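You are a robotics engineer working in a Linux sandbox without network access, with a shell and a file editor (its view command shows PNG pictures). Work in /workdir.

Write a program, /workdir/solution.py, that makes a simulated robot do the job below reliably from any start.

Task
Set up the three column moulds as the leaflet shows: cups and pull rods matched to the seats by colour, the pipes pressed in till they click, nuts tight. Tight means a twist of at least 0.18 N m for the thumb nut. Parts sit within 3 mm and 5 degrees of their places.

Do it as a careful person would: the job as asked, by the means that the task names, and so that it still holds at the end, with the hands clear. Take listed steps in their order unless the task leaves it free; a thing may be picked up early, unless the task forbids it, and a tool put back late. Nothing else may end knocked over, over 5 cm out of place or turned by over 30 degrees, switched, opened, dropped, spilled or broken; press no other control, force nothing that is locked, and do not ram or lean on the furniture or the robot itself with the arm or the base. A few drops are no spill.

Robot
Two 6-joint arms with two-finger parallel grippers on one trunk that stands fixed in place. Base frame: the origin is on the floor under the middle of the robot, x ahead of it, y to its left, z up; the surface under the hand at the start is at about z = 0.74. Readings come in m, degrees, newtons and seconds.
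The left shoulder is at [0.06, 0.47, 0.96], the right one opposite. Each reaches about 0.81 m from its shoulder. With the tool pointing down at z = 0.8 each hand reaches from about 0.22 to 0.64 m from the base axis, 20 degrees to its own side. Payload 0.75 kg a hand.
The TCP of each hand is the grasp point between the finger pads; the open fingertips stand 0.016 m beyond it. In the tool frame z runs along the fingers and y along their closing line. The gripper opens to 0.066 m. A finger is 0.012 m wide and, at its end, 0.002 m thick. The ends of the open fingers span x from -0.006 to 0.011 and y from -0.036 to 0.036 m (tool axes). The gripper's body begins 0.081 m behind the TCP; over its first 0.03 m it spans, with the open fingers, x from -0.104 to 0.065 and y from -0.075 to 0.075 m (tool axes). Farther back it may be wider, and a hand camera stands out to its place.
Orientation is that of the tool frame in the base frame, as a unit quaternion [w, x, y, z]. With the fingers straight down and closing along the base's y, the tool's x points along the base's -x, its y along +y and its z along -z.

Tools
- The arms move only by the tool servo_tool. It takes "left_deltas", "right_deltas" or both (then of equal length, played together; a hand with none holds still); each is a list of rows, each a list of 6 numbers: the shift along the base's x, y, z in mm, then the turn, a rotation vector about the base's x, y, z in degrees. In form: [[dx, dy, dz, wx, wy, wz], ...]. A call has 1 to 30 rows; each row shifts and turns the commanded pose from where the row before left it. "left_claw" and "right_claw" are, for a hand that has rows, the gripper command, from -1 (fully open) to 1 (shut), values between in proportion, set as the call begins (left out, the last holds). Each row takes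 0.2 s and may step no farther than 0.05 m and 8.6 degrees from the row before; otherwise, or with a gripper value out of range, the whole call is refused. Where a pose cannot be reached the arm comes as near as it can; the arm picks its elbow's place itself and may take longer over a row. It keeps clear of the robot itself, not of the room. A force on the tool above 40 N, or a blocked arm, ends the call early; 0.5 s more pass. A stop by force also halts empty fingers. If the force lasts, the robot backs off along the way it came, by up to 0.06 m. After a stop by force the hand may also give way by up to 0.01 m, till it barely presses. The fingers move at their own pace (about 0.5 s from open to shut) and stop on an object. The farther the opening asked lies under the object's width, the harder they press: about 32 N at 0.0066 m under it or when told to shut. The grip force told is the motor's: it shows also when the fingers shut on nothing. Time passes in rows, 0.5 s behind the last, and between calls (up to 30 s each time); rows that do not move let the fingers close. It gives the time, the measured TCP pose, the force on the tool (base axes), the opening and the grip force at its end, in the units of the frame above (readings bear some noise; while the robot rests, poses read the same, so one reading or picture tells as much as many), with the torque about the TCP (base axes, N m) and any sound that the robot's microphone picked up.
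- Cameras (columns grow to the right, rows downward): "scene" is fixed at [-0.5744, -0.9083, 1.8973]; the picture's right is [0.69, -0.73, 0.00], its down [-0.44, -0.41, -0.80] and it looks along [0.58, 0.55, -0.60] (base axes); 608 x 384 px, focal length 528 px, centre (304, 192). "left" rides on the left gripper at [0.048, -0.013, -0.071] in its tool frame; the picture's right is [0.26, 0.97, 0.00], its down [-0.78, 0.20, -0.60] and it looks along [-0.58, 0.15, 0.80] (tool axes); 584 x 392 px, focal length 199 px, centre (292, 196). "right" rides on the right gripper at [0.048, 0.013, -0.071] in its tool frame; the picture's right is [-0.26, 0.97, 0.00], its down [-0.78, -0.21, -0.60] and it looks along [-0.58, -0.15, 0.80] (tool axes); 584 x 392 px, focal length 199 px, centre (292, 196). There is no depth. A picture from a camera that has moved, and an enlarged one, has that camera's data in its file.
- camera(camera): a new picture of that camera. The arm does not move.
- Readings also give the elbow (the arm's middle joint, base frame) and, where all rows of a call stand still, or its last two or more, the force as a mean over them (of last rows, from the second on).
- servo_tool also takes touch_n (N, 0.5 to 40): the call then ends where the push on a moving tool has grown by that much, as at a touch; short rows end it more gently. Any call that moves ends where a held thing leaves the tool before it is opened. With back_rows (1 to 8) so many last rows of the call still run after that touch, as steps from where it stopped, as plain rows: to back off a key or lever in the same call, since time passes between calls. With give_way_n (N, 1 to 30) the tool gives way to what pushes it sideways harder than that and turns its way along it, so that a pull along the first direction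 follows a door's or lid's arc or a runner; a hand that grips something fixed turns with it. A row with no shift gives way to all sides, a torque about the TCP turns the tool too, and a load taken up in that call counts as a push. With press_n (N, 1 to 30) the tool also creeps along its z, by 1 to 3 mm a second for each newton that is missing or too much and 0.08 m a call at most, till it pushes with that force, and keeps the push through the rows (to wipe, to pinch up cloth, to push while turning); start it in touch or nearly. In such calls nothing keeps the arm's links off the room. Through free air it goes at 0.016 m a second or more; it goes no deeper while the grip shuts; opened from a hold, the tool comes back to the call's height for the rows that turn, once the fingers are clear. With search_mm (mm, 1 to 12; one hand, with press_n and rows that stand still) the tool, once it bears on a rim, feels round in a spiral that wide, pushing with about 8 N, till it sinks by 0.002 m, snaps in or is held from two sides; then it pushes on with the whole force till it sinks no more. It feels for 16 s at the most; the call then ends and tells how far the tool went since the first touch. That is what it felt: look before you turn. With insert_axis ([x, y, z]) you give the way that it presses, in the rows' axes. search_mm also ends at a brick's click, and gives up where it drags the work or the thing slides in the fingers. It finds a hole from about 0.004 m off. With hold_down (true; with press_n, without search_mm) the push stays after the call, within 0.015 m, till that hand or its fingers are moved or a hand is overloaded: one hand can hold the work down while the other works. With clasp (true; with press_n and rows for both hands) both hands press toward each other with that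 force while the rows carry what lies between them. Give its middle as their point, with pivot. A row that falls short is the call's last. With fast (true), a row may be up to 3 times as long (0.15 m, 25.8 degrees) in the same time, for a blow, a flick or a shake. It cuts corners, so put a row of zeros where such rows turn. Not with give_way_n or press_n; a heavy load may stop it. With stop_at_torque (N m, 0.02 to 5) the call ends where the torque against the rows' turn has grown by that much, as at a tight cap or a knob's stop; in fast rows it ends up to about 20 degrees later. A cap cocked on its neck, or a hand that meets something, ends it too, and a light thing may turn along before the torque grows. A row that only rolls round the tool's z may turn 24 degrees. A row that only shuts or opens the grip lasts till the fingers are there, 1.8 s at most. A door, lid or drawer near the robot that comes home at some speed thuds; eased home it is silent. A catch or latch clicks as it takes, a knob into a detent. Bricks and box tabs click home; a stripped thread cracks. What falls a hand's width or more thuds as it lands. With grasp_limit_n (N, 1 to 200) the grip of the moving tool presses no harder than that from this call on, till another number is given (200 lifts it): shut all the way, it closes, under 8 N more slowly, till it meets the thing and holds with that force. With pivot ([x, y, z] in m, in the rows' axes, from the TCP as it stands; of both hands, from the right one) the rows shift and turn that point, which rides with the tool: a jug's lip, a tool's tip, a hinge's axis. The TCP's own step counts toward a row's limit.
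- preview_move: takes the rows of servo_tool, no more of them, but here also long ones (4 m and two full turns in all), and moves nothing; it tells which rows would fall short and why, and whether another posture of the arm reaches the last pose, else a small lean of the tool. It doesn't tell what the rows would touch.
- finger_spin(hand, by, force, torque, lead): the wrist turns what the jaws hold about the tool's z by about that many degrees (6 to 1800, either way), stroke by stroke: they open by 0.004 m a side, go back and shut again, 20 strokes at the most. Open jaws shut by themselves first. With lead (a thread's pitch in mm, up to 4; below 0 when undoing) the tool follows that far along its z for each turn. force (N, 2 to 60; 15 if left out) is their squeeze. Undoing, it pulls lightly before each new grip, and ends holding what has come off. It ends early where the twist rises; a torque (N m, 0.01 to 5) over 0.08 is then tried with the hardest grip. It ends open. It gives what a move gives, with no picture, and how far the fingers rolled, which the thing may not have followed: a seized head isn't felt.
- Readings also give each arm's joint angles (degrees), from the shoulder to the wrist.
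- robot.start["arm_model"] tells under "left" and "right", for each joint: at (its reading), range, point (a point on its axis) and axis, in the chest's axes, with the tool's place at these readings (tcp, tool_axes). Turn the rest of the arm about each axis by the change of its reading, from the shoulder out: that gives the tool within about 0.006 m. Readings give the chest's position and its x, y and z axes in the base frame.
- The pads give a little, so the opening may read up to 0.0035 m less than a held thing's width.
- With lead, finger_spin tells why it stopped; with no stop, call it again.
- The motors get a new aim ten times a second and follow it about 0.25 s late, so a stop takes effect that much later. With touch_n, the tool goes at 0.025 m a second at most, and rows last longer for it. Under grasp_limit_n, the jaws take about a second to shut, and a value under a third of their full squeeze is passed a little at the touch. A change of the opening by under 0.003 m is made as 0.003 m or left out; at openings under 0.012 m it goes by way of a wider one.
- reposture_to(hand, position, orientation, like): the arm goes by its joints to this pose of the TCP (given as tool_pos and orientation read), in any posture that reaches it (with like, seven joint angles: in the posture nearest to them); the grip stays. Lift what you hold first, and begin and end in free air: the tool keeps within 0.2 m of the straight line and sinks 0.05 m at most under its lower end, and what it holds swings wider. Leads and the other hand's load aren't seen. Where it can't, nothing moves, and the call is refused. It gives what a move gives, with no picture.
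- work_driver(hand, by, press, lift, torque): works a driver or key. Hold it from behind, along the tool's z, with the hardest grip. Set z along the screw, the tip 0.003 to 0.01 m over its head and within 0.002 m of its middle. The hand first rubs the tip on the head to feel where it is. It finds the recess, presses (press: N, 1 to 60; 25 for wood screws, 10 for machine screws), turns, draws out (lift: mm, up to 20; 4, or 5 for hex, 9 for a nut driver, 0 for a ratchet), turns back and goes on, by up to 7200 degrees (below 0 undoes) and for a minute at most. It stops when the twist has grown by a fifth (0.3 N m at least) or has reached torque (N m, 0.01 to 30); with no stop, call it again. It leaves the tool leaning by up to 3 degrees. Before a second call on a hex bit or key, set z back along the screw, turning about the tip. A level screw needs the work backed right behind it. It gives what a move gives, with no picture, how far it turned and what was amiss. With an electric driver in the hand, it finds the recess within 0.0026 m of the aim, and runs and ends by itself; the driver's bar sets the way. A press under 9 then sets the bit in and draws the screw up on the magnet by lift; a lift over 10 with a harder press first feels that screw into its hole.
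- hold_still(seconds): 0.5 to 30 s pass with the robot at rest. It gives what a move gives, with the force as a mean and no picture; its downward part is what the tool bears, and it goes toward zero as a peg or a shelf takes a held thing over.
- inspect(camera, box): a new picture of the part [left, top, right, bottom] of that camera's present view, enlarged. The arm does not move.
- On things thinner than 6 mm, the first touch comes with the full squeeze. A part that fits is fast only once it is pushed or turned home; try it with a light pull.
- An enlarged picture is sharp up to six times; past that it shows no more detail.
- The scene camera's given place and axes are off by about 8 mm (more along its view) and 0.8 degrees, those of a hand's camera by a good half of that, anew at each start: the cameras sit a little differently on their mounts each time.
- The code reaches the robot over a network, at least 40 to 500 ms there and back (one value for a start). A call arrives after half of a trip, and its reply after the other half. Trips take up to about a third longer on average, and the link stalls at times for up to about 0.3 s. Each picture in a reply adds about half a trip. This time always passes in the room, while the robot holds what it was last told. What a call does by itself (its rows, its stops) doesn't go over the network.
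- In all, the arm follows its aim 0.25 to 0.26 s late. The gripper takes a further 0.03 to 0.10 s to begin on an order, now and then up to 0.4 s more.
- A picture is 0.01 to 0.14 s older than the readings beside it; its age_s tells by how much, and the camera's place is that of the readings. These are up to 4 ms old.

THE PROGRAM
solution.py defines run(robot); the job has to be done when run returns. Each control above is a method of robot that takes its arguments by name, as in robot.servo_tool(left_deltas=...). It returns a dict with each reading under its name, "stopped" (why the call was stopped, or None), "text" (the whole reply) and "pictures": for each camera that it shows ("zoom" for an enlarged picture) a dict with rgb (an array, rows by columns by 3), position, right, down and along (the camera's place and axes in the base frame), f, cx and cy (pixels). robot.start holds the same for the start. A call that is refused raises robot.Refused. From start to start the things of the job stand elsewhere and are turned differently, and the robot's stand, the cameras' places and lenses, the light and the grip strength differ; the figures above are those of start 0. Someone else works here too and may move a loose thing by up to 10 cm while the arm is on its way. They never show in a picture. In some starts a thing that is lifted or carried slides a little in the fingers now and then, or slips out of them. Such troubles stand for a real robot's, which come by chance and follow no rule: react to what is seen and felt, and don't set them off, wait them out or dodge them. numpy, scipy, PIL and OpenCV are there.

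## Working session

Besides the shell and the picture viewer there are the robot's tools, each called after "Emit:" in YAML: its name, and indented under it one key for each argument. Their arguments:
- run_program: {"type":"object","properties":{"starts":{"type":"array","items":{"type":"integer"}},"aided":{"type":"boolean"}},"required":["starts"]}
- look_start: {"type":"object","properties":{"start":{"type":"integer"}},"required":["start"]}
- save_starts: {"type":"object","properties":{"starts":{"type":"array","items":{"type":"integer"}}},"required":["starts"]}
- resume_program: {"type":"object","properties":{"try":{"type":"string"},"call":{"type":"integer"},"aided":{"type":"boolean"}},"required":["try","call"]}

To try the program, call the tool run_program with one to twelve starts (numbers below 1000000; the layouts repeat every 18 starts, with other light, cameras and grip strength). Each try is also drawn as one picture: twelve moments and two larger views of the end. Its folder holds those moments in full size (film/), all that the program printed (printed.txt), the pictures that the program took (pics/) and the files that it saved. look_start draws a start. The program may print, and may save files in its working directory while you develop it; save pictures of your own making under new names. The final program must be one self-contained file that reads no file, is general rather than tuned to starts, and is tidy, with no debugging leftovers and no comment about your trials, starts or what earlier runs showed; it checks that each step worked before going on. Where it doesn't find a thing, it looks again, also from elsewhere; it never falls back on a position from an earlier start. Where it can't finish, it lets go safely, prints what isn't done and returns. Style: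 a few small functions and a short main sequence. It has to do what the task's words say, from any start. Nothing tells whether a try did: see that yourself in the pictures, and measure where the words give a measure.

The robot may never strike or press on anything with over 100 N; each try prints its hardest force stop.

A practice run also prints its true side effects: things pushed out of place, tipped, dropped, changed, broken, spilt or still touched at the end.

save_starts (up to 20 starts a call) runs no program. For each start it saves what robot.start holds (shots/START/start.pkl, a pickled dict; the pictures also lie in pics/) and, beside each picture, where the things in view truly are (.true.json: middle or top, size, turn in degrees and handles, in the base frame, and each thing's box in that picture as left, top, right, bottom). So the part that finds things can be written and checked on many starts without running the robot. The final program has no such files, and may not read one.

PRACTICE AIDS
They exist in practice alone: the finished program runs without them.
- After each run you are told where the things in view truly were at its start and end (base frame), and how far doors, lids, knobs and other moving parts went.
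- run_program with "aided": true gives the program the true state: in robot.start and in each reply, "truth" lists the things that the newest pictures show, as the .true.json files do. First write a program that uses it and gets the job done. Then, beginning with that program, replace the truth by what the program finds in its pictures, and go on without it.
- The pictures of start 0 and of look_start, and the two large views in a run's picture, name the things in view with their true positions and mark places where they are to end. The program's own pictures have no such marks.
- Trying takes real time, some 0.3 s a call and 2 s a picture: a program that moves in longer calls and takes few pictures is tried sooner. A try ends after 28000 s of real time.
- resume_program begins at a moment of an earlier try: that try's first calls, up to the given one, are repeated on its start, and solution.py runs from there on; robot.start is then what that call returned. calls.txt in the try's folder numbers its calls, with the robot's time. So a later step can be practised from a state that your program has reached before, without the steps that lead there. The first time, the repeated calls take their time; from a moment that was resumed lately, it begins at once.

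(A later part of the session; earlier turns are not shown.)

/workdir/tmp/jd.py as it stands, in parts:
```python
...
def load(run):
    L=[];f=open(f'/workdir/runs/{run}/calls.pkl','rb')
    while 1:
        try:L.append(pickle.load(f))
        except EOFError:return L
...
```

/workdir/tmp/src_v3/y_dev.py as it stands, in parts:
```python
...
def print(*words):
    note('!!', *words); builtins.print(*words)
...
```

```bash
cd /workdir; cat src/g_job.py; cat src/y_dev.py
```

```text
# ---------------------------------------------------------------- the job

def loose(parts):
    return [part for part in parts if not part.place]


def insert(bench, parts, place, entry, guides, fussy=1, over=0):
    """Fetches one of these parts and gets it past the rim at `entry` mm over its place, from `over` mm up."""
    entry, rise = entry * MM, max(entry, over) * MM
    arm = bench.fetch(parts, place(), rise, fussy)
    aim = bench.bring(arm, place, rise)
    bench.sight(arm, place() @ shift(z=rise), guides)
    if over:
        bench.line_up(arm, place, aim, shift(z=rise + 5 * MM), guides)
    bench.enter(arm, place, aim, entry, guides)
    return arm


def put_cup(bench, colour):
    place = bench.seat(SEAT_X[colour], SEAT_FLOOR)
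    arm = insert(bench, [bench.cups[colour]], place, RING_TOP - SEAT_FLOOR, [bench.base])
    bench.lower(arm, place, -3 * MM)
    bench.release(arm, place, bench.base)


def press(arm, point):
    """Presses straight down with this point of the tool, harder and harder, till something snaps."""
    q, start, arm.heard = arm.q, apply(arm.tool.pose(), point), ""
    for force in (6, 10, 14, 17, 20, 23, 26, 30):
        way = apply(arm.tool.pose(), point) - start
        if "snap" in arm.heard or way[Z] < -6 * MM:
            break
        q = q + arm.joints(shift(*-.7 * way[:2]) @ arm.tool.pose()) - arm.q
        arm.push(q, point, force)
        note("pressed", force, (apply(arm.tool.pose(), point) - start) / MM, arm.heard)
    arm.push(arm.q, point, 0)
    return "snap" in arm.heard


def put_pipe(bench, colour):
    cup = bench.cups[colour]

    def place():
        return cup.pose() @ shift(z=PIPE_STOP * MM)

    if colour not in bench.columns:
        arm = insert(bench, loose(bench.pipes), place, CUP_HEIGHT - PIPE_STOP, [cup], fussy=2)
        pipe = arm.held
        bench.lower(arm, place, 2 * MM)
        bench.lower(arm, place, -3.5 * MM)
        pipe.clicked = press(arm, apply(inv(arm.tool.pose()) @ pipe.pose(), np.array([0, 0, pipe.grip_height])))
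        pipe.put(cup, shift(z=PIPE_STOP * MM), spread(.4, .1))
        cup.loosen(spread((1, 1, 0), 0))
        bench.release(arm, place, cup)
        bench.columns[colour] = pipe
    if not bench.columns[colour].clicked:
        press_rim(bench, bench.columns[colour])


def press_rim(bench, pipe):
    """Presses a pipe home with the shut fingertips set across its rim."""
    room, tip = Room(bench.parts, pipe), np.array([3.5, 0, 16]) * MM
    options = [(*room.best_spin(arm, pipe.pose(), pipe.spins(), touch, 0, .04), lean, arm, touch)
               for lean in np.arange(0, 40, 10) * DEG for arm in bench.arms
               for touch in [shift(20.7 * MM, 0, pipe.height) @ turn(Y, np.pi - lean) @ pose(-tip)]]
    _, spin, _, arm, touch = min(options, key=lambda option: option[0] + 8 * option[2] ** 2)
    if spin is not None:
        bench.travel(arm, pipe.pose() @ turn(Z, spin) @ shift(z=.03) @ touch, 0)
        bench.watch(arm, [pipe], pipe.points())
        arm.settle(pipe.pose() @ turn(Z, spin) @ shift(z=5 * MM) @ touch, tip, .7 * MM, 2 * MM)
        arm.rise(-9 * MM, 3 * MM, touching=True)
        pipe.clicked = press(arm, tip)
        arm.rise(.04)
    if not pipe.clicked:
        raise Trouble("a pipe does not click")


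def put_brace(bench):
    """The near edges of the holes go down past the pipes' rims first and draw the pipes into line."""
    seat, pipes = bench.seat(0, SHOULDER), [bench.columns[colour] for colour in SEAT_X]
    entry, stud = (SEAT_FLOOR + PIPE_STOP + PIPE_LENGTH - SHOULDER) * MM, (STUD_TOP - SHOULDER) * MM
    near = -np.sign(seat()[X, Y])

    def over_pipes():
        x, y, _ = np.array([apply(inv(seat()) @ pipe.pose(), np.array([0, 0, pipe.height])) for pipe in pipes]).T
        x = x - np.array(list(SEAT_X.values())) * MM
        return seat() @ shift((x.min() + x.max()) / 2, y.mean()) @ turn(Z, (y[2] - y[0]) / (2 * SEAT_X["blue"] * MM))

    def rolled(aside, up, deg):
        return shift(0, near * aside * MM, entry + up * MM) @ turn(X, -near * deg * DEG)

    arm = bench.fetch([bench.brace], seat(), entry, 1)
    aim = bench.bring(arm, over_pipes, entry)
    bench.sight(arm, seat() @ shift(z=entry), pipes)
    for _ in range(6):
        bench.line_up(arm, over_pipes, aim, rolled(2.5, 7.5, 8), pipes)
        note("tops", *[apply(inv(seat()) @ pipe.pose(), np.array([0, 0, pipe.height])) / MM for pipe in pipes])
        for T in (rolled(2.5, -2, 8), rolled(-1, -5, 8), rolled(0, -9, 0)):
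            arm.slide(aim(T), 2 * MM, touching=True)
            note("rolling", to_twist(inv(seat() @ shift(z=entry)) @ bench.brace.pose() @ turn(Z, np.pi * (bench.brace.pose()[:3, X] @ seat()[:3, X] < 0))) / UNITS)
        for pipe in pipes:
            pipe.parent.loosen(spread((1, 1, 0), .2))
        if bench.lower(arm, over_pipes, entry - 12 * MM) < entry - 5 * MM:
            break
    else:
        raise Trouble("the brace does not go over the pipes")
    bench.enter(arm, seat, lambda T: aim(inv(over_pipes()) @ seat() @ T), stud, [bench.base])
    bench.lower(arm, seat, 5 * MM)
    bench.lower(arm, seat, -4 * MM)
    bench.release(arm, seat, bench.base)
    for pipe in pipes:
        pipe.parent.loosen(spread((1, 1, 0), .2))


def put_nut(bench, x):
    place = bench.seat(x, SHOULDER + BRACE_THICK)
    if x not in bench.columns:
        arm = insert(bench, loose(bench.nuts), place, STUD_TOP - SHOULDER - BRACE_THICK, [bench.base], fussy=3)
        nut = arm.held
        bench.lower(arm, place, MM)
        bench.release(arm, place, bench.base, slack=6 * MM)
        bench.columns[x] = nut
    tighten(bench, bench.columns[x], place)


def plan_strokes(bench, nut, place):
    """The arm, the grip, the last spin and the length of the best strokes for turning a nut."""
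    room, spins, options = Room(bench.parts, nut), np.arange(24) * 15 * DEG, []
    for arm in bench.arms:
        for lean, grip in nut.grips()[:4]:
            costs = np.array([room.best_spin(arm, place(), [spin], grip, nut.gape(), .02)[0] for spin in spins])
            options += [(np.roll(costs, -i)[:n + 1].max() + 4 * (lean / (30 * DEG)) ** 2 - n / 2, arm, grip, spins[i], spins[n])
                        for i in range(24) for n in (3, 6)]
    cost, *plan = min(options, key=lambda option: option[0])
    note("strokes", cost, plan[0].side, tilt(plan[1] @ turn(Y, np.pi)) / DEG, plan[3] / DEG)
    if cost == np.inf:
        raise Trouble("no arm can turn the nut")
    return plan


def tighten(bench, nut, place):
    """Runs a nut down stroke by stroke, and feels for its seat in small steps over the last millimetre."""
    arm, grip, last, length = plan_strokes(bench, nut, place)
    twists = []

    def height():
        return (inv(place()) @ nut.pose())[Z, 3]

    def at(spin, sink=0):
        return place() @ shift(z=height() - sink) @ turn(Z, spin) @ grip

    def start():
        most = last + length + 6 * DEG
        return most - (most - 22.5 * DEG - heading(inv(place()) @ nut.pose())) % (45 * DEG)

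    bench.approach(arm, nut, lambda: at(start()), nut.gape())
    for stroke in range(round(60 * 90 * DEG / length)):
        swing, steps = start() - last, round(length / (7.5 * DEG))
        spins = np.linspace(start(), last, steps + 1)[1:]
        arm.settle(at(start()), PAD, 1.5 * MM, 2.5 * MM)
        for k, some in enumerate(np.split(spins, steps if height() < 1.3 * MM else 1)):
            arm.follow([arm.joints(at(spin, MM)) for spin in some], 0, wait=3 * (k == 0), gently=False, touching=True)
            twists.append(arm.twist())
            note("turned", stroke, k, height() / MM, twists[-1], arm.opening / MM, to_twist(inv(at(some[-1])) @ arm.tool.pose()) / UNITS)
            if len(some) == 1 and np.median(twists) - twists[-1] > .3:
                arm.push(arm.q, PAD, 0)
                arm.grip(nut.gape())
                arm.rise(.04)
                nut.loosen(spread((.2, .2, .5), (.2, .2, 20)))
                bench.watch(arm, [nut], nut.points())
                note("tight at", height() / MM)
                if height() > MM:
                    raise Trouble("a nut sticks above its seat")
                return
        nut.fix = nut.fix @ turn(Z, -swing) @ shift(z=-PITCH * MM * swing / (2 * np.pi) * (height() > 0))
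        arm.follow([arm.joints(at(spin)) for spin in np.linspace(last, start(), steps + 1)[1:]], nut.gape(), wait=3)
        if stroke % 3 == 2:
            nut.loosen(spread((.2, .2, .5), (.2, .2, 6)))
            bench.base.loosen(spread((.7, .7, 0), (0, 0, .3)))
            bench.watch(arm, [bench.brace, nut], apply(nut.pose(), nut.cloud * 2))
            note("nut at", to_twist(inv(place()) @ nut.pose()) / UNITS)
    raise Trouble("a nut does not tighten")


def put_rod(bench, colour):
    pipe = bench.columns[colour]

    def place():
        return pipe.pose() @ shift(z=(CUP_FLOOR - PIPE_STOP) * MM)

    arm = insert(bench, [bench.rods[colour]], place, PIPE_LENGTH + PIPE_STOP - CUP_FLOOR, [pipe])
    bench.lower(arm, place, 6 * MM)
    bench.lower(arm, place, -3 * MM)
    bench.release(arm, place, bench.base)


def put_collar(bench, colour):
    pipe, rod = bench.columns[colour], bench.rods[colour]

    def place():
        return pipe.pose() @ shift(z=(PIPE_LENGTH - SPIGOT) * MM)

    knob = CUP_FLOOR + ROD_LENGTH - PIPE_STOP - PIPE_LENGTH + SPIGOT
    arm = insert(bench, loose(bench.collars), place, SPIGOT, [pipe, rod], over=knob)
    bench.lower(arm, place, -3 * MM)
    bench.release(arm, place, bench.base)


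def far_first(bench, parts):
    """The seats' colours, from the farthest from these parts to the nearest."""
    centre = np.mean([part.middle() for part in parts], 0)
    return sorted(SEAT_X, key=lambda colour: -abs(bench.seat(SEAT_X[colour], 0)()[Y, 3] - centre[Y]))


def insist(bench, step, *arguments):
    """Does a step. After trouble it empties the hands, finds the parts again and has another go."""
    for _ in range(6):
        try:
            bench.tidy_up()
            return step(bench, *arguments)
        except Trouble as trouble:
            print("Trying again:", trouble)
    raise Trouble("giving up")


def assemble(bench):
    insist(bench, Bench.search)
    for colour in SEAT_X:
        insist(bench, put_cup, colour)
    for colour in far_first(bench, bench.pipes):
        insist(bench, put_pipe, colour)
    insist(bench, put_brace)
    for x in POST_X:
        insist(bench, put_nut, x)
    for colour in far_first(bench, bench.rods.values()):
        insist(bench, put_rod, colour)
    for colour in far_first(bench, bench.collars):
        insist(bench, put_collar, colour)


def run(robot):
    bench = Bench(robot)
    try:
        assemble(bench)
        print("The three moulds are set up.")
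    except Trouble as trouble:
        print("Not finished:", trouble, "- not in place:", ", ".join(part.name for part in loose(bench.parts[1:])))
    for arm in list(bench.away):
        bench.park(arm)


# ---- development only
import pickle, time, os, sys, builtins, traceback
np.set_printoptions(suppress=True, linewidth=200, precision=1)
LOG = SPY = None
def note(*words):
    global LOG
    LOG = LOG or open('log.txt', 'w')
    builtins.print(*[round(float(w), 2) if isinstance(w, float) else w for w in words], file=LOG, flush=True)
    if words[0] in ('released', 'lined up', 'lowered', 'in hand', 'found') and SPY and SPY.truth:
        held = [a.held for a in SPY.bench.arms if a.held] or sorted((p for p in SPY.bench.parts if p.name == words[1] and p.known), key=lambda p: min(norm(p.middle() - a.tool.pose()[:3, 3]) for a in SPY.bench.away))
        if words[0] != 'found': tell(held[0])
    if words[0] in ('nut at', 'tight at') and SPY.truth: tell(*[n for n in SPY.bench.nuts if n.place], SPY.bench.base)
def print(*words):
    note('!!', *words); builtins.print(*words)
class Spy:
    def __init__(s, robot):
        s.r, s.start, s.Refused, s.n, s.truth = robot, robot.start, robot.Refused, 0, robot.start.get('truth')
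        s.f = open('calls.pkl', 'wb'); s.bench = None; s.t = 0
    def __getattr__(s, name):
        def call(**k):
            r = getattr(s.r, name)(**k); s.n += 1; s.truth = r.get('truth', s.truth); s.t = r.get('t', s.t)
            side = k.get('hand') or ('left' if 'left_deltas' in k else 'right')
            arm = s.bench and s.bench.arms[side == 'right']
            pickle.dump(dict(n=s.n, name=name, k=k, r={a: b for a, b in r.items() if a not in ('pictures',)}, cmd=arm and arm.command, side=side), s.f); s.f.flush()
            if name not in ('camera', 'inspect'):
                extra = {a: b for a, b in r.items() if not a.startswith(('left_', 'right_', 'chest')) and b and a not in ('t', 'text', 'pictures', 'truth') and 'joints allow' not in a}
                opts = {a: (len(b) if a.endswith('deltas') else round(b, 2) if isinstance(b, float) else b) for a, b in k.items()}
                note('   #%d t%.0f' % (s.n, r['t']), name if name != 'servo_tool' else '', opts, np.array(r[side + '_tool_pos']) * 1000, 'miss', '[%s]' % ' '.join('%.2f' % v for v in (inverse(side, read_pose(r, side)) - arm.goal) / DEG) if arm and hasattr(arm, 'goal') else '', 'F', r.get(side + '_mean force', r[side + '_force']), 'o', '%.1f' % (r[side + '_opening'] * 1000), extra or '')
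            return r
        return call
def true_pose(t):
    return pose(t['centre']) @ turn(Z, t['yaw'] * DEG) @ turn(X, np.pi / 2 * (t['tilt'] > 80)) @ shift(z=-t['size'][2] / 2)
def truth_of(part):
    L = [t for t in SPY.truth or [] if part.kind in t['name'].split()[-1] and (part.colour not in SEAT_X or part.colour in t['name'])]
    return min(L, key=lambda t: norm(t['centre'] - part.middle())) if L else None
def tell(*parts):
    for p in parts:
        t = truth_of(p); tb = truth_of(SPY.bench.base)
        rel = (np.array(t['centre']) - tb['centre'] - p.middle() + SPY.bench.base.middle()) * 1000 if t and tb else ''
        note('     ~', p.name, 'tilt %.1f' % (tilt(p.pose()) / DEG), *(('true', np.array(t['centre']) * 1000, t['yaw'], t['tilt'], 'err', rel) if t else ()))
_follow = Arm.follow
def follow(self, path, *a, **k):
    if len(path): self.goal = path[-1]
    return _follow(self, path, *a, **k)
Arm.follow = follow
_look = Bench.look
def look(self, arm, *a, **k):
    SPY.bench = self
    view = _look(self, arm, *a, **k)
    F = list(view.fits.values()); im = np.ascontiguousarray(view.rgb.astype(np.uint8)[..., ::-1])
    note('   look #%d' % SPY.n, arm.side, ' '.join('%s:%.2f/%d(%.1f)' % (f.thing.kind[:3], f.quality, f.count, norm(f.change[:3]) / MM) for f in F if f.quality))
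    for f in F:
        for u in f.outline.pixels if f.quality else []: cv2.circle(im, tuple(int(x * 16) for x in u), 8, (255, 0, 255) if f.quality > .35 else (0, 255, 255), -1, cv2.LINE_AA, 4)
    cv2.putText(im, '%d' % SPY.n, (5, 385), 0, .6, (0, 255, 255), 2); cv2.imwrite('v%04d.jpg' % SPY.n, im)
    return view
Bench.look = look
_insist = insist
def insist(bench, step, *a):
    note('== %s %s call %d t %.0f cpu %.0f' % (step.__name__, a, SPY.n, SPY.t, time.process_time()))
    return _insist(bench, step, *a)
_run = run
def run(robot):
    global SPY
    SPY = Spy(robot)
    try: _run(SPY)
    except Exception: print(traceback.format_exc()[-900:])
    note('== end call %d t %.0f cpu %.0f' % (SPY.n, SPY.t, time.process_time()))
```

```bash
cd /workdir; cat tmp/mock.py; echo ------; cat tmp/det.py; echo -----; cat tmp/sets.py; echo ----; cat tmp/replay.py; cat lg vw; ls runs; tail -3 tmp/mem.log
```

```text
# kinematic mock: no vision, no contact. Catches code errors and planning failures.
import sys,json,pickle,time,os
os.makedirs('/workdir/tmp/m%s'%sys.argv[1],exist_ok=True);os.chdir('/workdir/tmp/m%s'%sys.argv[1]);exec(open('/workdir/solution.py').read())
class Mock:
    Refused=RuntimeError
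    def __init__(s,st):
        s.start=pickle.load(open(f'/workdir/shots/{st}/start.pkl','rb'));s.t=0;s.n=0
        s.T={k:forward(k,inverse(k,read_pose(s.start,k))+SAG) for k in SHOULDERS};s.o=dict(left=.066,right=.066)
    def servo_tool(s,**k):
        r=dict(stopped=None,text='',heard='snap' if s.n%9 else '');s.n+=1
        for side in SHOULDERS:
            for row in k.get(side+'_deltas',[]):
                assert norm(row[:3])<50 and norm(row[3:])<8.6
                T=s.T[side];s.T[side]=pose(T[:3,3]+np.array(row[:3])*MM,from_twist(np.r_[0,0,0,np.array(row[3:])*DEG])[:3,:3]@T[:3,:3]);s.t+=.2
            b=SPY.bench;arm=b.arms[side=='right'];q=inverse(side,s.T[side])-SAG
            q-=np.clip(arm.command-SAG-arm.goal,-PLAY,PLAY) if hasattr(arm,'goal') else 0
            T=forward(side,q);near=min(b.parts,key=lambda p:norm(apply(p.pose(),[0,0,p.grip_height])-T[:3,3])-.07*(p.kind=='brace' and not p.place))
            if side+'_deltas' in k and ((q<LOWEST-.05)|(q>HIGHEST+.05)).any(): OUT[-1]=OUT[-1].rstrip('!')+'!'
            if side+'_claw' in k:
                assert -1<=k[side+'_claw']<=1
                s.o[side]=(1-k[side+'_claw'])/2*.066 or near.width-MM
            tq=-.5*(near.kind=='nut' and near.place is not None and (inv(near.place())@near.pose())[Z,3]<.3*MM)*T[:3,Z]
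            r.update({side+'_tool_pos':T[:3,3],side+'_orientation':np.roll(Rotation.from_matrix(T[:3,:3]).as_quat(),1),side+'_opening':s.o[side],side+'_force':[0,0,0],side+'_torque':tq.tolist(),side+'_gripper_force':30})
        s.t+=.7;r['t']=s.t;return r
class F: quality=.8;count=100;merit=lambda:.8
class V: pass
def look(self,arm,first=(),points=None,picture=None):
    SPY.bench=self;v=V();v.fits={p:F for p in self.parts if p.known};SPY.r.t+=1;return v
Bench.look=look
def spot(view,part,lying):
    for t in THINGS:
        if t['name'].split()[-1]==part.kind and (part.colour not in SEAT_X or part.colour in t['name']):
            THINGS.remove(t);part.put(None,true_pose(t),spread(1,1));part.known=True;return
    if part.kind=='rod': part.put(None,shift(.6,-.4,TRAY),spread(1,1));part.known=True
_release=Bench.release
def release(self,arm,place,parent,slack=0):
    p=arm.held;T=inv(place())@p.pose();p.put(None,place()@shift(z=slack)@turn(Z,heading(T)),spread(1,1));_release(self,arm,place,parent,slack)
Bench.release=release
_path=Room.path
def path(self,arm,goal,balls):
    P=_path(self,arm,goal,balls);g=min(self.clearance(arm,arm.true_pose(q),q,balls) for a,b in zip([arm.q]+P,P) for q in np.linspace(a,b,20))
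    if g<.004: OUT.append('GAP%.0f(%.0f,%.0f)'%tuple(1000*x for x in (g,self.clearance(arm,arm.true_pose(arm.q),arm.q,balls),self.clearance(arm,arm.true_pose(goal),goal,balls))))
    return P
Room.path=path
_note=note
def note(*w):
    if w[0]=='fetch': OUT.append('%s:%s%s(%.0f)'%(w[1].split()[-1][:2],w[3] and '%s%.0f'%(w[3][0][0],w[3][1]),'R'*bool(w[4]),w[2]))
    if w[0]=='strokes': OUT.append('[%s%.0f/%.0f(%.0f)]'%(w[2][0],w[3],w[4],w[1]))
    _note(*w)
for st in map(int,sys.argv[1:]):
    Frame.frames,Frame.cov=[],np.zeros((0,0));t0=time.time();OUT=['']
    THINGS=json.load(open(f'/workdir/shots/{st%18}/pics/000_scene.true.json'))['things']
    m=Mock(st);run(m);builtins.print(st,' '.join(OUT),'t%.0f cpu%.0f'%(m.t,time.time()-t0))
------
exec(open('/workdir/tmp/sets.py').read())
def note(*w): OUT.append((w[1],w[2],w[3],w[4]))
for st in map(int,sys.argv[1:]):
    b,views,truth=load(st);OUT=[];t0=time.time()
    for side,p in views:
        view=show(b,side,p);lost=[p for p in b.parts if not p.known]
        for part in lost:
            if (b.base.known or part is b.base) and not [t for t in lost[:lost.index(part)] if t.name==part.name and not t.known]: spot(view,part,False)
    print(st,len(views),'missing',[p.name for p in b.parts if not p.known],'false',[(p.name,p.middle()) for p in b.parts if p.known and dist(p,p.middle(),truth)>.028],'low',[(o[0],round(o[1],2)) for o in OUT if o[1]<.52],'%.0fs'%(time.time()-t0))
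-----
import sys,json,pickle,time,os,glob
os.chdir('/workdir/tmp');exec(open('/workdir/solution.py').read())
np.set_printoptions(suppress=True,linewidth=200,precision=2)
class R: Refused=Exception
def load(st):
    Frame.frames,Frame.cov=[],np.zeros((0,0));r=R();views=[]
    truth=json.load(open(f'/workdir/shots/{st%18}/pics/000_scene.true.json'))['things']
    if st>=18:
        D=pickle.load(open(f'/workdir/runs/020_start{st}/sur.pkl','rb'));r.start=D['start'];views=[D['views'][i][:2] for i in (3,0,1,2)]
    else:
        r.start=pickle.load(open(f'/workdir/shots/{st}/start.pkl','rb'));d=f'/workdir/runs/021_start{st}'
        log=open(d+'/log.txt').read().split('== put_cup')[0];sides=[l.split()[2] for l in log.splitlines() if l.startswith('   look')][2:]
        for side,f in zip(sides,[f for f in sorted(glob.glob(d+'/pics/*.png')) if '/000_' not in f]):
            p=json.load(open(f[:-3]+'json'));p['rgb']=cv2.imread(f)[...,::-1]
            if 'zoom' in f: views.append((side,p))
    return Bench(r),views,truth
def show(b,side,p):
    arm=b.arms[side=='right'];arm.sense(camera_pose(p)@inv(arm.camera.nominal),.066)
    o=b.other(arm);o.sense(shift(.25,.5*(1 if side=='right' else -1),1.1)@turn(Y,np.pi),.066)
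    return b.look(arm,b.parts,picture=p)
def dist(part,c,truth):
    return min([norm(t['centre']-c) for t in truth if part.kind in t['name'].split()[-1] and (part.colour not in SEAT_X or part.colour in t['name'])]+[1])
----
# replays a run with its own solution.py; writes trace.pkl (estimator-level events) for tmp/shadow.py
import sys,os,json,glob,pickle,tempfile
run_=sys.argv[1]; D=f'/workdir/runs/{run_}'
src=open(D+'/solution.py').read()
os.chdir(tempfile.mkdtemp()); exec(src)
from PIL import Image
def loadpic(p):
    d=json.load(open(p[:-4]+'.json')); d={k:np.array(v) if isinstance(v,list) else v for k,v in d.items()}; d['rgb']=np.array(Image.open(p).convert('RGB')); d['path']=p; return d
CALLS=[];f=open(D+'/calls.pkl','rb')
while 1:
    try:CALLS.append(pickle.load(f))
    except EOFError:break
PICS=sorted((p for p in glob.glob(D+'/pics/*.png') if int(os.path.basename(p).split('_')[0])>0),key=lambda p:int(os.path.basename(p).split('_')[0]))
class Replay:
    Refused=RuntimeError
    def __init__(s):
        st=int(run_.split('start')[1])
        s.start=pickle.load(open(D+'/start.pkl' if os.path.exists(D+'/start.pkl') else f'/workdir/shots/{st}/start.pkl','rb'))
        for k in ('left','right'): s.start['pictures'][k]=loadpic(D+f'/pics/000_{k}.png')
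        s.i=0;s.p=0
    def __getattr__(s,name):
        def call(**k):
            c=CALLS[s.i];s.i+=1
            assert c['name']==name,(c['n'],name)
            if name=='servo_tool':
                key=[x for x in k if x.endswith('deltas')][0]
                assert abs(np.sum(k[key],0)-np.sum(c['k'][key],0)).max()<.3,('diverged',c['n'])
            r=dict(c['r'])
            if name in('camera','inspect'): r['pictures']={k['camera'] if name=='camera' else 'zoom':loadpic(PICS[s.p])};s.p+=1
            return r
        return call
cv2.imwrite=lambda *a:0
TR=[];depth=[0];fixes={}
def ref(x):
    if isinstance(x,Frame): return ('F',Frame.frames.index(x))
    if isinstance(x,Linkage): return ('A',x.side)
    if isinstance(x,(list,tuple)): return [ref(y) for y in x]
    if isinstance(x,dict) and 'rgb' in x: return ('P',x['path'])
    return x
shots=[]
def traced(cls,name):
    f=getattr(cls,name)
    def g(self,*a,**k):
        top=not depth[0]
        if top:
            for i,fr in enumerate(Frame.frames):
                if i in fixes and fr.fix is not fixes[i]: TR.append(dict(op='fix',i=i,T=inv(fixes[i])@fr.fix))
            b=SPY.bench
            e=dict(op=name,self=ref(self) if not isinstance(self,Bench) else None,a=ref(a),k={x:ref(y) for x,y in k.items()},n=SPY.n,
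                   known=[getattr(fr,'known',0) for fr in Frame.frames],held={x.side:ref(x.held) for x in b.arms} if b else {})
            shots.clear()
        depth[0]+=1
        try: return f(self,*a,**k)
        finally:
            depth[0]-=1
            if top:
                e['pics']=list(shots);TR.append(e);fixes.update({i:fr.fix for i,fr in enumerate(Frame.frames)})
    setattr(cls,name,g)
for n in('put','attach','loosen','stand'): traced(Frame,n)
traced(Linkage,'sense');traced(Bench,'look');traced(Bench,'watch')
_ph=Arm.photograph
def ph(self,points=None):
    p=_ph(self,points);shots.append((self.side,p['path']));return p
Arm.photograph=ph
_spot=spot
def spot(view,part,*a):
    depth[0]+=1
    try:_spot(view,part,*a)
    finally:depth[0]-=1
    TR.append(dict(op='spot',self=ref(part),a=list(a),found=part.known,T=part.pose(),n=SPY.n));fixes.update({i:fr.fix for i,fr in enumerate(Frame.frames)})
_n2=note
def note(*w):
    if w[0] in('lined up','released','in hand','lowered','nut at') or w[0].startswith('=='):
        b=SPY.bench
        TR.append(dict(op='note',w=w,n=SPY.n,truth=SPY.truth,poses=[p.pose() for p in b.parts],held=[ref(a.held) for a in b.arms if a.held]))
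    _n2(*w)
MOVES=[];_fol=Arm.follow
def fol(self,path,*a,**k):
    q0,c0=self.q,self.command; who=sys._getframe(1).f_code.co_name
    _fol(self,path,*a,**k)
    MOVES.append(dict(n=SPY.n,who=who,side=self.side,q0=q0,c0=c0,goal=path[-1],q=self.q,k=k,held=self.held and self.held.kind,sent=CALLS[SPY.n-1]['cmd']))
Arm.follow=fol
run(Replay())
pickle.dump(TR,open(D+'/trace.pkl','wb'));pickle.dump(MOVES,open(D+'/moves.pkl','wb'))
builtins.print(run_,'replayed',SPY.n,'of',len(CALLS))
#!/bin/bash
grep -vE '^(t:|left_|right_|chest)' runs/$1/log.txt | sed -E "s/\{'left_deltas': /L/;s/\{'right_deltas': /R/;s/'(left|right)_claw'/c/;s/ miss \[[^]]*\]/${MISS:+&}/;s/  +/ /g;s/\[ /[/g" | cut -c1-${W:-200}
#!/usr/bin/env python3
import sys,cv2,numpy as np,glob
run=sys.argv[1]; ims=[]
for n in sys.argv[2:]:
    p=f'runs/{run}/v{int(n):04d}.jpg' if n.isdigit() else glob.glob(f'runs/{run}/{n}')[0]
    ims.append(cv2.resize(cv2.imread(p),(584,392)))
c=2 if len(ims) in (2,4) else min(3,len(ims))
while len(ims)%c: ims.append(ims[0]*0)
cv2.imwrite('tmp/a.png',np.vstack([np.hstack(ims[i:i+c]) for i in range(0,len(ims),c)]))
002_start1
003_start0
004_start0
005_start13
006_start12
006_start3
006_start5
007_start12
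007_start7
008_start12
009_start13
009_start15
010_start13
010_start15
011_start1
011_start2
012_start3
013_start3
013_start4
013_start5
013_start6
014_start3
015_start3
015_start4
015_start5
015_start6
016_start13
016_start15
016_start2
016_start4
016_start5
016_start6
017_start15
018_start2
019_start6
020_start18
020_start19
020_start20
020_start21
020_start22
020_start23
020_start24
020_start25
020_start26
020_start27
020_start28
020_start30
021_start0
021_start1
021_start13
021_start3
021_start5
021_start8
022_start0
022_start1
022_start13
022_start3
022_start8
13656  0.3 /process_api --firecracker-init --addr 0.0.0.0:2024 --max-ws-buffer-size 32768 --block-lo
 4184  0.0 sh -c while true; do date +%T; free -m | sed -n 2p; ps -eo rss,pcpu,cmd --sort=-rss | hea
```

```bash
cd /workdir; ls runs/022_start13 | grep -v jpg | head; grep -E "^==|^!!|^fetch|^strokes|tight" runs/022_start13/log.txt | cut -c1-150 | head -80; ls shots/0 shots/0/pics; python3 -c "
import json;d=json.load(open('shots/0/pics/000_scene.true.json'))
for t in (d if isinstance(d,list) else d['things']): print({k:v for k,v in t.items() if k!='box'})" | cut -c1-220 | head -40
```

```text
calls.pkl
calls.txt
film
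film.png
log.txt
moves.pkl
pics
printed.txt
solution.py
trace.pkl
== search () call 0 t 0 cpu 1
== put_cup ('pink',) call 15 t 44 cpu 22
fetch pink cup 0.98 ('right', 12) 
== put_cup ('yellow',) call 47 t 114 cpu 25
fetch yellow cup 0.17 ('right', 0) 
== put_cup ('blue',) call 78 t 180 cpu 27
fetch blue cup 0.31 ('right', 12) 
== put_pipe ('blue',) call 110 t 248 cpu 29
fetch pipe 5.98 ('left', 48) 
== put_pipe ('yellow',) call 161 t 359 cpu 33
fetch pipe 1.8 ('left', 24) 
== put_pipe ('pink',) call 190 t 422 cpu 36
fetch pipe 0.38 ('left', 12) 
== put_brace () call 224 t 493 cpu 38
fetch brace 1.52 ('right', 0) 
== put_nut (-137,) call 278 t 610 cpu 43
fetch nut 4.05 ('left', 24) 
strokes -1.8 left 0.0 90.0
tight at 0.65
== put_nut (137,) call 413 t 983 cpu 52
fetch nut 1.09 ('right', 0) 
!! Trying again: the nut is not where it was
fetch nut 1.3 ('right', 0) 
strokes -1.66 right 0.0 90.0
tight at 0.63
== put_rod ('pink',) call 567 t 1400 cpu 62
fetch pink rod 1.9 ('right', 36) 
!! Trying again: the pink rod does not go in
fetch pink rod 1.93 ('right', 36) 
!! Trying again: the pink rod does not go in
fetch pink rod 1.96 ('right', 36) 
== put_rod ('yellow',) call 855 t 1982 cpu 71
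fetch yellow rod 0.81 ('right', 24) 
!! Trying again: the yellow rod does not stand at its place
fetch yellow rod 0.65 ('right', 24) 
== put_rod ('blue',) call 914 t 2101 cpu 75
fetch blue rod 0.16 ('right', 12) 
== put_collar ('blue',) call 944 t 2164 cpu 77
fetch collar 2.98 ('right', 36) 
== put_collar ('yellow',) call 978 t 2237 cpu 82
fetch collar 4.11 ('left', 36) 
== put_collar ('pink',) call 1016 t 2320 cpu 86
fetch collar 1.53 ('left', 24) 
!! The three moulds are set up.
== end call 1047 t 2384 cpu 88
shots/0:
pics
start.pkl

shots/0/pics:
000_left.json
000_left.png
000_left.true.json
000_right.json
000_right.png
000_right.true.json
000_scene.json
000_scene.png
000_scene.true.json
{'name': 'column mould base', 'centre': [0.478, -0.044, 0.803], 'size': [0.31, 0.11, 0.127], 'yaw': -90.0, 'tilt': 0, 'foot_top_z': [0.74, 0.867]}
{'name': 'pink base cup', 'centre': [0.319, -0.026, 0.756], 'size': [0.051, 0.051, 0.024], 'yaw': 90.0, 'tilt': 0, 'foot_top_z': [0.744, 0.768]}
{'name': 'pink pull rod', 'centre': [0.511, -0.381, 0.833], 'size': [0.036, 0.036, 0.178], 'yaw': 89.0, 'tilt': 0, 'foot_top_z': [0.744, 0.922]}
{'name': 'pouring collar', 'centre': [0.322, 0.187, 0.761], 'size': [0.056, 0.056, 0.034], 'yaw': 91.0, 'tilt': 0, 'foot_top_z': [0.744, 0.778]}
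{'name': 'yellow base cup', 'centre': [0.309, -0.115, 0.756], 'size': [0.051, 0.051, 0.024], 'yaw': 19.0, 'tilt': 0, 'foot_top_z': [0.744, 0.768]}
{'name': 'yellow pull rod', 'centre': [0.291, -0.378, 0.833], 'size': [0.036, 0.036, 0.178], 'yaw': 89.0, 'tilt': 0, 'foot_top_z': [0.744, 0.922]}
{'name': 'pouring collar', 'centre': [0.418, 0.175, 0.761], 'size': [0.056, 0.056, 0.034], 'yaw': -98.0, 'tilt': 0, 'foot_top_z': [0.744, 0.778]}
{'name': 'blue base cup', 'centre': [0.319, 0.054, 0.756], 'size': [0.051, 0.051, 0.024], 'yaw': 90.0, 'tilt': 0, 'foot_top_z': [0.744, 0.768]}
{'name': 'blue pull rod', 'centre': [0.444, -0.371, 0.833], 'size': [0.036, 0.036, 0.178], 'yaw': 26.0, 'tilt': 0, 'foot_top_z': [0.744, 0.922]}
{'name': 'pouring collar', 'centre': [0.506, 0.19, 0.761], 'size': [0.056, 0.056, 0.034], 'yaw': 91.0, 'tilt': 0, 'foot_top_z': [0.744, 0.778]}
{'name': 'wooden brace', 'centre': [0.402, -0.301, 0.749], 'size': [0.3, 0.058, 0.01], 'yaw': 179.0, 'tilt': 0, 'foot_top_z': [0.744, 0.754]}
{'name': 'mould pipe', 'centre': [0.321, 0.269, 0.804], 'size': [0.044, 0.044, 0.12], 'yaw': 91.0, 'tilt': 0, 'foot_top_z': [0.744, 0.864]}
{'name': 'mould pipe', 'centre': [0.444, 0.257, 0.766], 'size': [0.044, 0.044, 0.12], 'yaw': 147.0, 'tilt': 90, 'foot_top_z': [0.744, 0.788]}
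{'name': 'mould pipe', 'centre': [0.505, 0.272, 0.804], 'size': [0.044, 0.044, 0.12], 'yaw': 91.0, 'tilt': 0, 'foot_top_z': [0.744, 0.864]}
{'name': 'thumb nut', 'centre': [0.295, -0.178, 0.753], 'size': [0.029, 0.029, 0.018], 'yaw': 90.0, 'tilt': 0, 'foot_top_z': [0.744, 0.762]}
{'name': 'thumb nut', 'centre': [0.343, -0.178, 0.753], 'size': [0.029, 0.029, 0.018], 'yaw': 90.0, 'tilt': 0, 'foot_top_z': [0.744, 0.762]}
```

View /workdir/runs/022_start13/film.png

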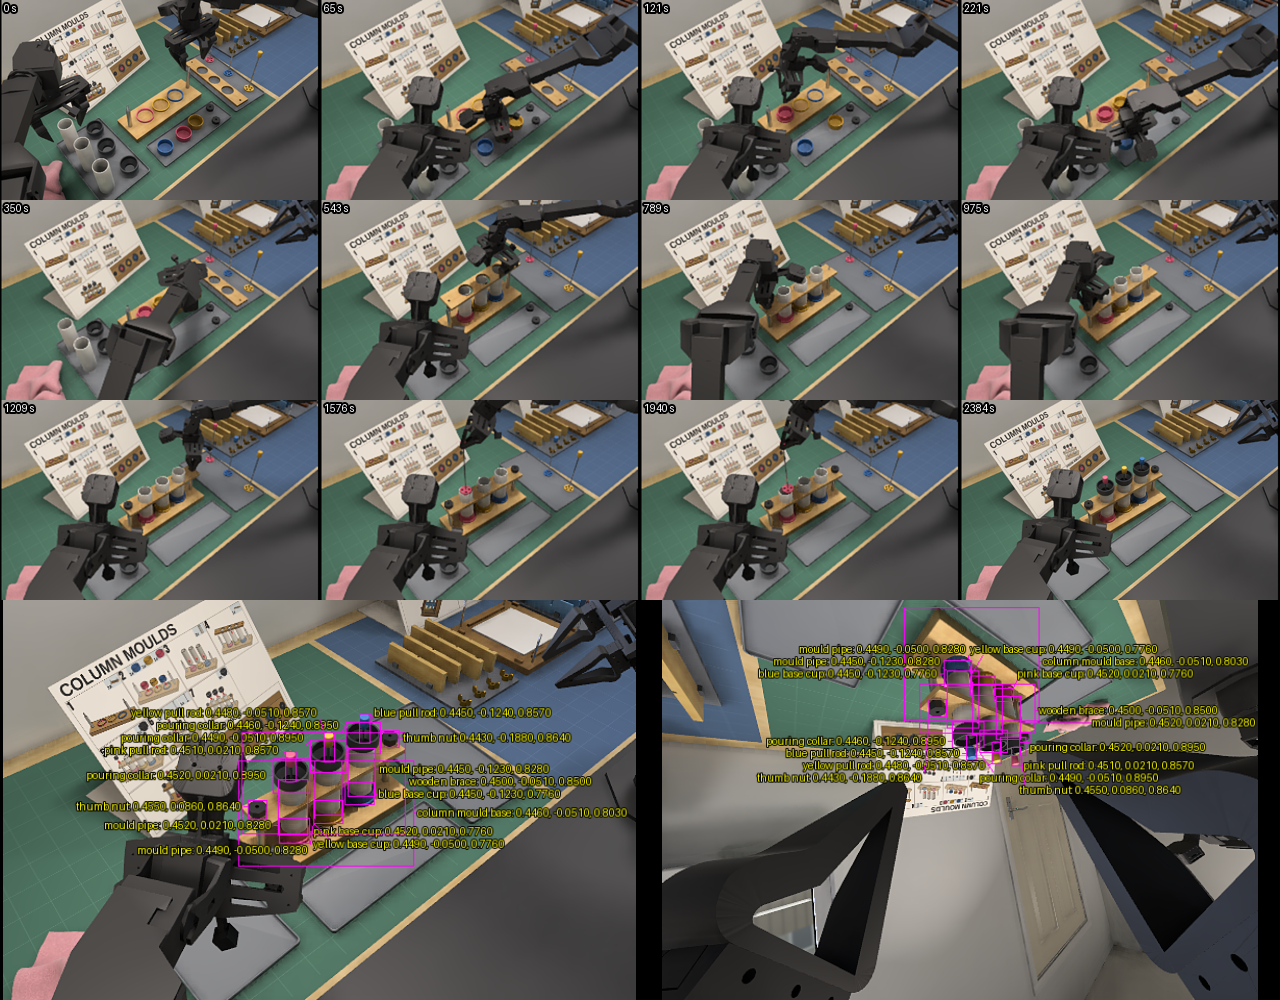

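```bash
cd /workdir; for s in 13 3 8; do grep -E "^lowered|^released|^pressed|^lined|^rolling|^tops" runs/022_start$s/log.txt | grep -v "pink rod" | sed -E 's/  +/ /g' | cut -c1-110 | head -$([ $s = 13 ] && echo 150 || echo 0); done
```

```text
lined up pink cup [ -0.1 0.3 2.4 -0.1 -0. -90.1]
lowered pink cup -1.5 [-1.2 -0.9 0.3]
lowered pink cup -3.0 [-1.1 -0.8 0.2]
released pink cup 0.71 [ 0.6 -0.5 0.3 -0.2 0.1 -89.3]
lined up yellow cup [ -0.1 0.3 2.1 0.5 -0.3 150.3]
lowered yellow cup -1.5 [-1.2 0.6 3.1]
lowered yellow cup -3.0 [-1.7 1. 0.1]
released yellow cup 0.78 [ 0.1 -0.6 0.1 0.1 -0.1 150.3]
lined up blue cup [-0.1 0.1 1.6 0.1 -0.2 -0.3]
lowered blue cup -1.5 [-0.2 -0.1 3.1]
lowered blue cup -3.0 [-0.7 0.9 0.5]
released blue cup 0.66 [-0.2 -0.9 -0.1 -0.1 1. -0.3]
lined up pipe [ -1.2 -0.1 1.4 -0.1 0.3 -45.1]
lowered pipe 12.3 [ 0.8 1.1 18.4]
lined up pipe [ -0.2 0.3 0.8 0.1 0.1 -45. ]
lowered pipe 12.3 [ 0. 1.6 16. ]
lowered pipe 2.0 [-1.9 -0.4 1.3]
lowered pipe -3.5 [-0.2 1.5 1.3]
pressed 6 [-0. 0.9 -0.6] 
pressed 10 [-0.1 1.9 -0.9] 
pressed 14 [-0.7 2.1 -1. ] 
pressed 17 [-0.4 1.8 -1.3] 
pressed 20 [-0.2 1.4 -2.1] snap
released pipe 0.82 [ 0.3 0.9 -0.1 -0.1 -0.4 -0. ]
lined up pipe [-0.3 -0.2 1.5 -0.1 0.2 90.2]
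lowered pipe 12.3 [ 0.6 0.1 13.1]
lowered pipe 2.0 [1.3 0. 1.1]
lowered pipe -3.5 [ 0.5 -2.6 0.5]
pressed 6 [ 0.2 0.1 -0.1] 
pressed 10 [-0.1 0.2 -0.2] 
pressed 14 [-1.1 1. -0.3] 
pressed 17 [-1.3 1.2 -0.4] 
pressed 20 [-1.3 1.1 -0.6] 
pressed 23 [-1.2 1.1 -1.6] snap
released pipe 0.76 [-0. -0. -0.3 0.3 0.4 0. ]
lined up pipe [ -0. -0.3 0.7 0.1 0.2 149.8]
lowered pipe 12.3 [-0.3 1. 12.6]
lowered pipe 2.0 [0.1 0.7 3.2]
lowered pipe -3.5 [-1.8 2.9 1.5]
pressed 6 [-0.2 0.3 0.1] 
pressed 10 [-0.8 0.4 -0.1] 
pressed 14 [-1.3 1.2 -0.3] 
pressed 17 [-1.1 0.7 -0.4] 
pressed 20 [-0.9 -0.1 -0.7] 
pressed 23 [-1. 0.3 -1.9] snap
released pipe 0.76 [ 0.1 -0. -0.2 -0.1 -0.2 0. ]
lined up brace [ -0.3 -0.2 -2.1 -0.2 0.7 -179.6]
tops [-70.8 -0.2 43. ] [ 0.3 -0.1 43. ] [72.5 0.2 42.9]
rolling [ 2.5 -4.7 -2. 7.8 -0.6 0.4]
rolling [ 0.6 -1.2 -2.5 7.9 -0.3 0.2]
rolling [ 0.1 -0.3 -0.8 0.8 0.3 0.1]
lowered brace 31.2 [-2.1 2.6 42. ]
lined up brace [ -0.1 -0.1 1. -0.9 -1.4 180. ]
tops [-70.9 -0.2 43. ] [ 1.3 0.5 42.9] [71.8 0.2 42.9]
rolling [ 0.9 -1.7 -1.1 8.5 -0.1 0.3]
rolling [ 0.9 0.6 -3.2 8.3 0.1 0.3]
rolling [-0.1 1.6 -6.8 0.6 0.2 0.2]
lowered brace 31.2 [ 0.5 1.6 31.8]
lined up brace [ 0.8 -1.4 -0.8 -0. 0.8 179.9]
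lowered brace 14.0 [-0.9 0.4 16.7]
lowered brace 5.0 [-1. 1. 7.]
lowered brace -4.0 [-0.8 1.3 0.2]
released brace 0.75 [ 0. -0.4 -0.1 0.2 -0.2 179.8]
lined up nut [ 0.1 0.4 -0. 1.1 -0.7 134.6]
lowered nut 4.0 [ 0.1 -0.3 7. ]
lowered nut 1.0 [ 0.1 -0.1 7. ]
released nut 0.87 [ 0.1 -0.1 6.8 0.1 -0.1 133.6]
lined up nut [ 0.3 0.4 0.1 0.4 0. -45.8]
lowered nut 4.0 [-0. -0. 7.3]
lowered nut 1.0 [ 0.3 -0. 5.9]
released nut 0.79 [ -0. -0.4 6.3 0.1 -0. -46.3]
lined up yellow rod [ -3.4 1.5 0.2 0.1 0.4 -14.7]
lowered yellow rod 113.5 [ 0. -0.2 113.2]
lowered yellow rod 6.0 [-0.2 -0.4 4.4]
lowered yellow rod -3.0 [ 4.7 -1.2 1.6]
released yellow rod 0.64 [ 5.5 -3.2 1.9 -1.4 -1.5 -14.2]
lined up yellow rod [ 0.3 -0.2 0.3 0.2 -0.2 -14.8]
lowered yellow rod 113.5 [ 0.3 -0.4 114.5]
lowered yellow rod 6.0 [-0.8 -0.5 6. ]
lowered yellow rod -3.0 [ 1.5 -0.8 1.1]
released yellow rod 0.56 [ 1.9 -1.1 1. -0.4 -0.9 -14.6]
lined up blue rod [ -1.6 -0.2 0.4 0.2 0.3 119.9]
lowered blue rod 113.5 [ 1.4 -0.3 113.4]
lowered blue rod 6.0 [ 1.3 -1.1 5.8]
lowered blue rod -3.0 [-0.3 0.9 1.5]
released blue rod 0.66 [ -0.5 1.1 2.1 1. -0.3 120. ]
lined up collar [ -0.1 0.3 -2.1 -0.1 -0.7 165.1]
lined up collar [ 0. -0.5 0.9 0.1 -0.1 165. ]
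lowered collar 2.0 [-0.6 0.6 4. ]
lowered collar -3.0 [-1.6 1.7 0.3]
released collar 0.64 [ 0.3 -0. 0.4 0.1 0.2 164.4]
lined up collar [ 0.1 -0.4 -1.1 0.1 0.1 105.3]
lined up collar [ 0.6 0.5 -1.8 -0.5 -0.3 104.5]
lowered collar 2.0 [0.7 0.5 7.5]
lowered collar -3.0 [0.5 0.3 2.7]
released collar 0.7 [ -0.1 -0.6 0.3 0.3 0.2 104.5]
lined up collar [ 0.2 0.2 -0. 0.7 0.4 -149.6]
lined up collar [ -0.3 -0.2 -0.3 -0.2 0.7 -150. ]
lowered collar 2.0 [-0.7 -0.1 5.8]
lowered collar -3.0 [-0.9 0.1 0.3]
released collar 0.64 [ -1.2 -0. 0.1 -0.3 0.6 -150. ]
```

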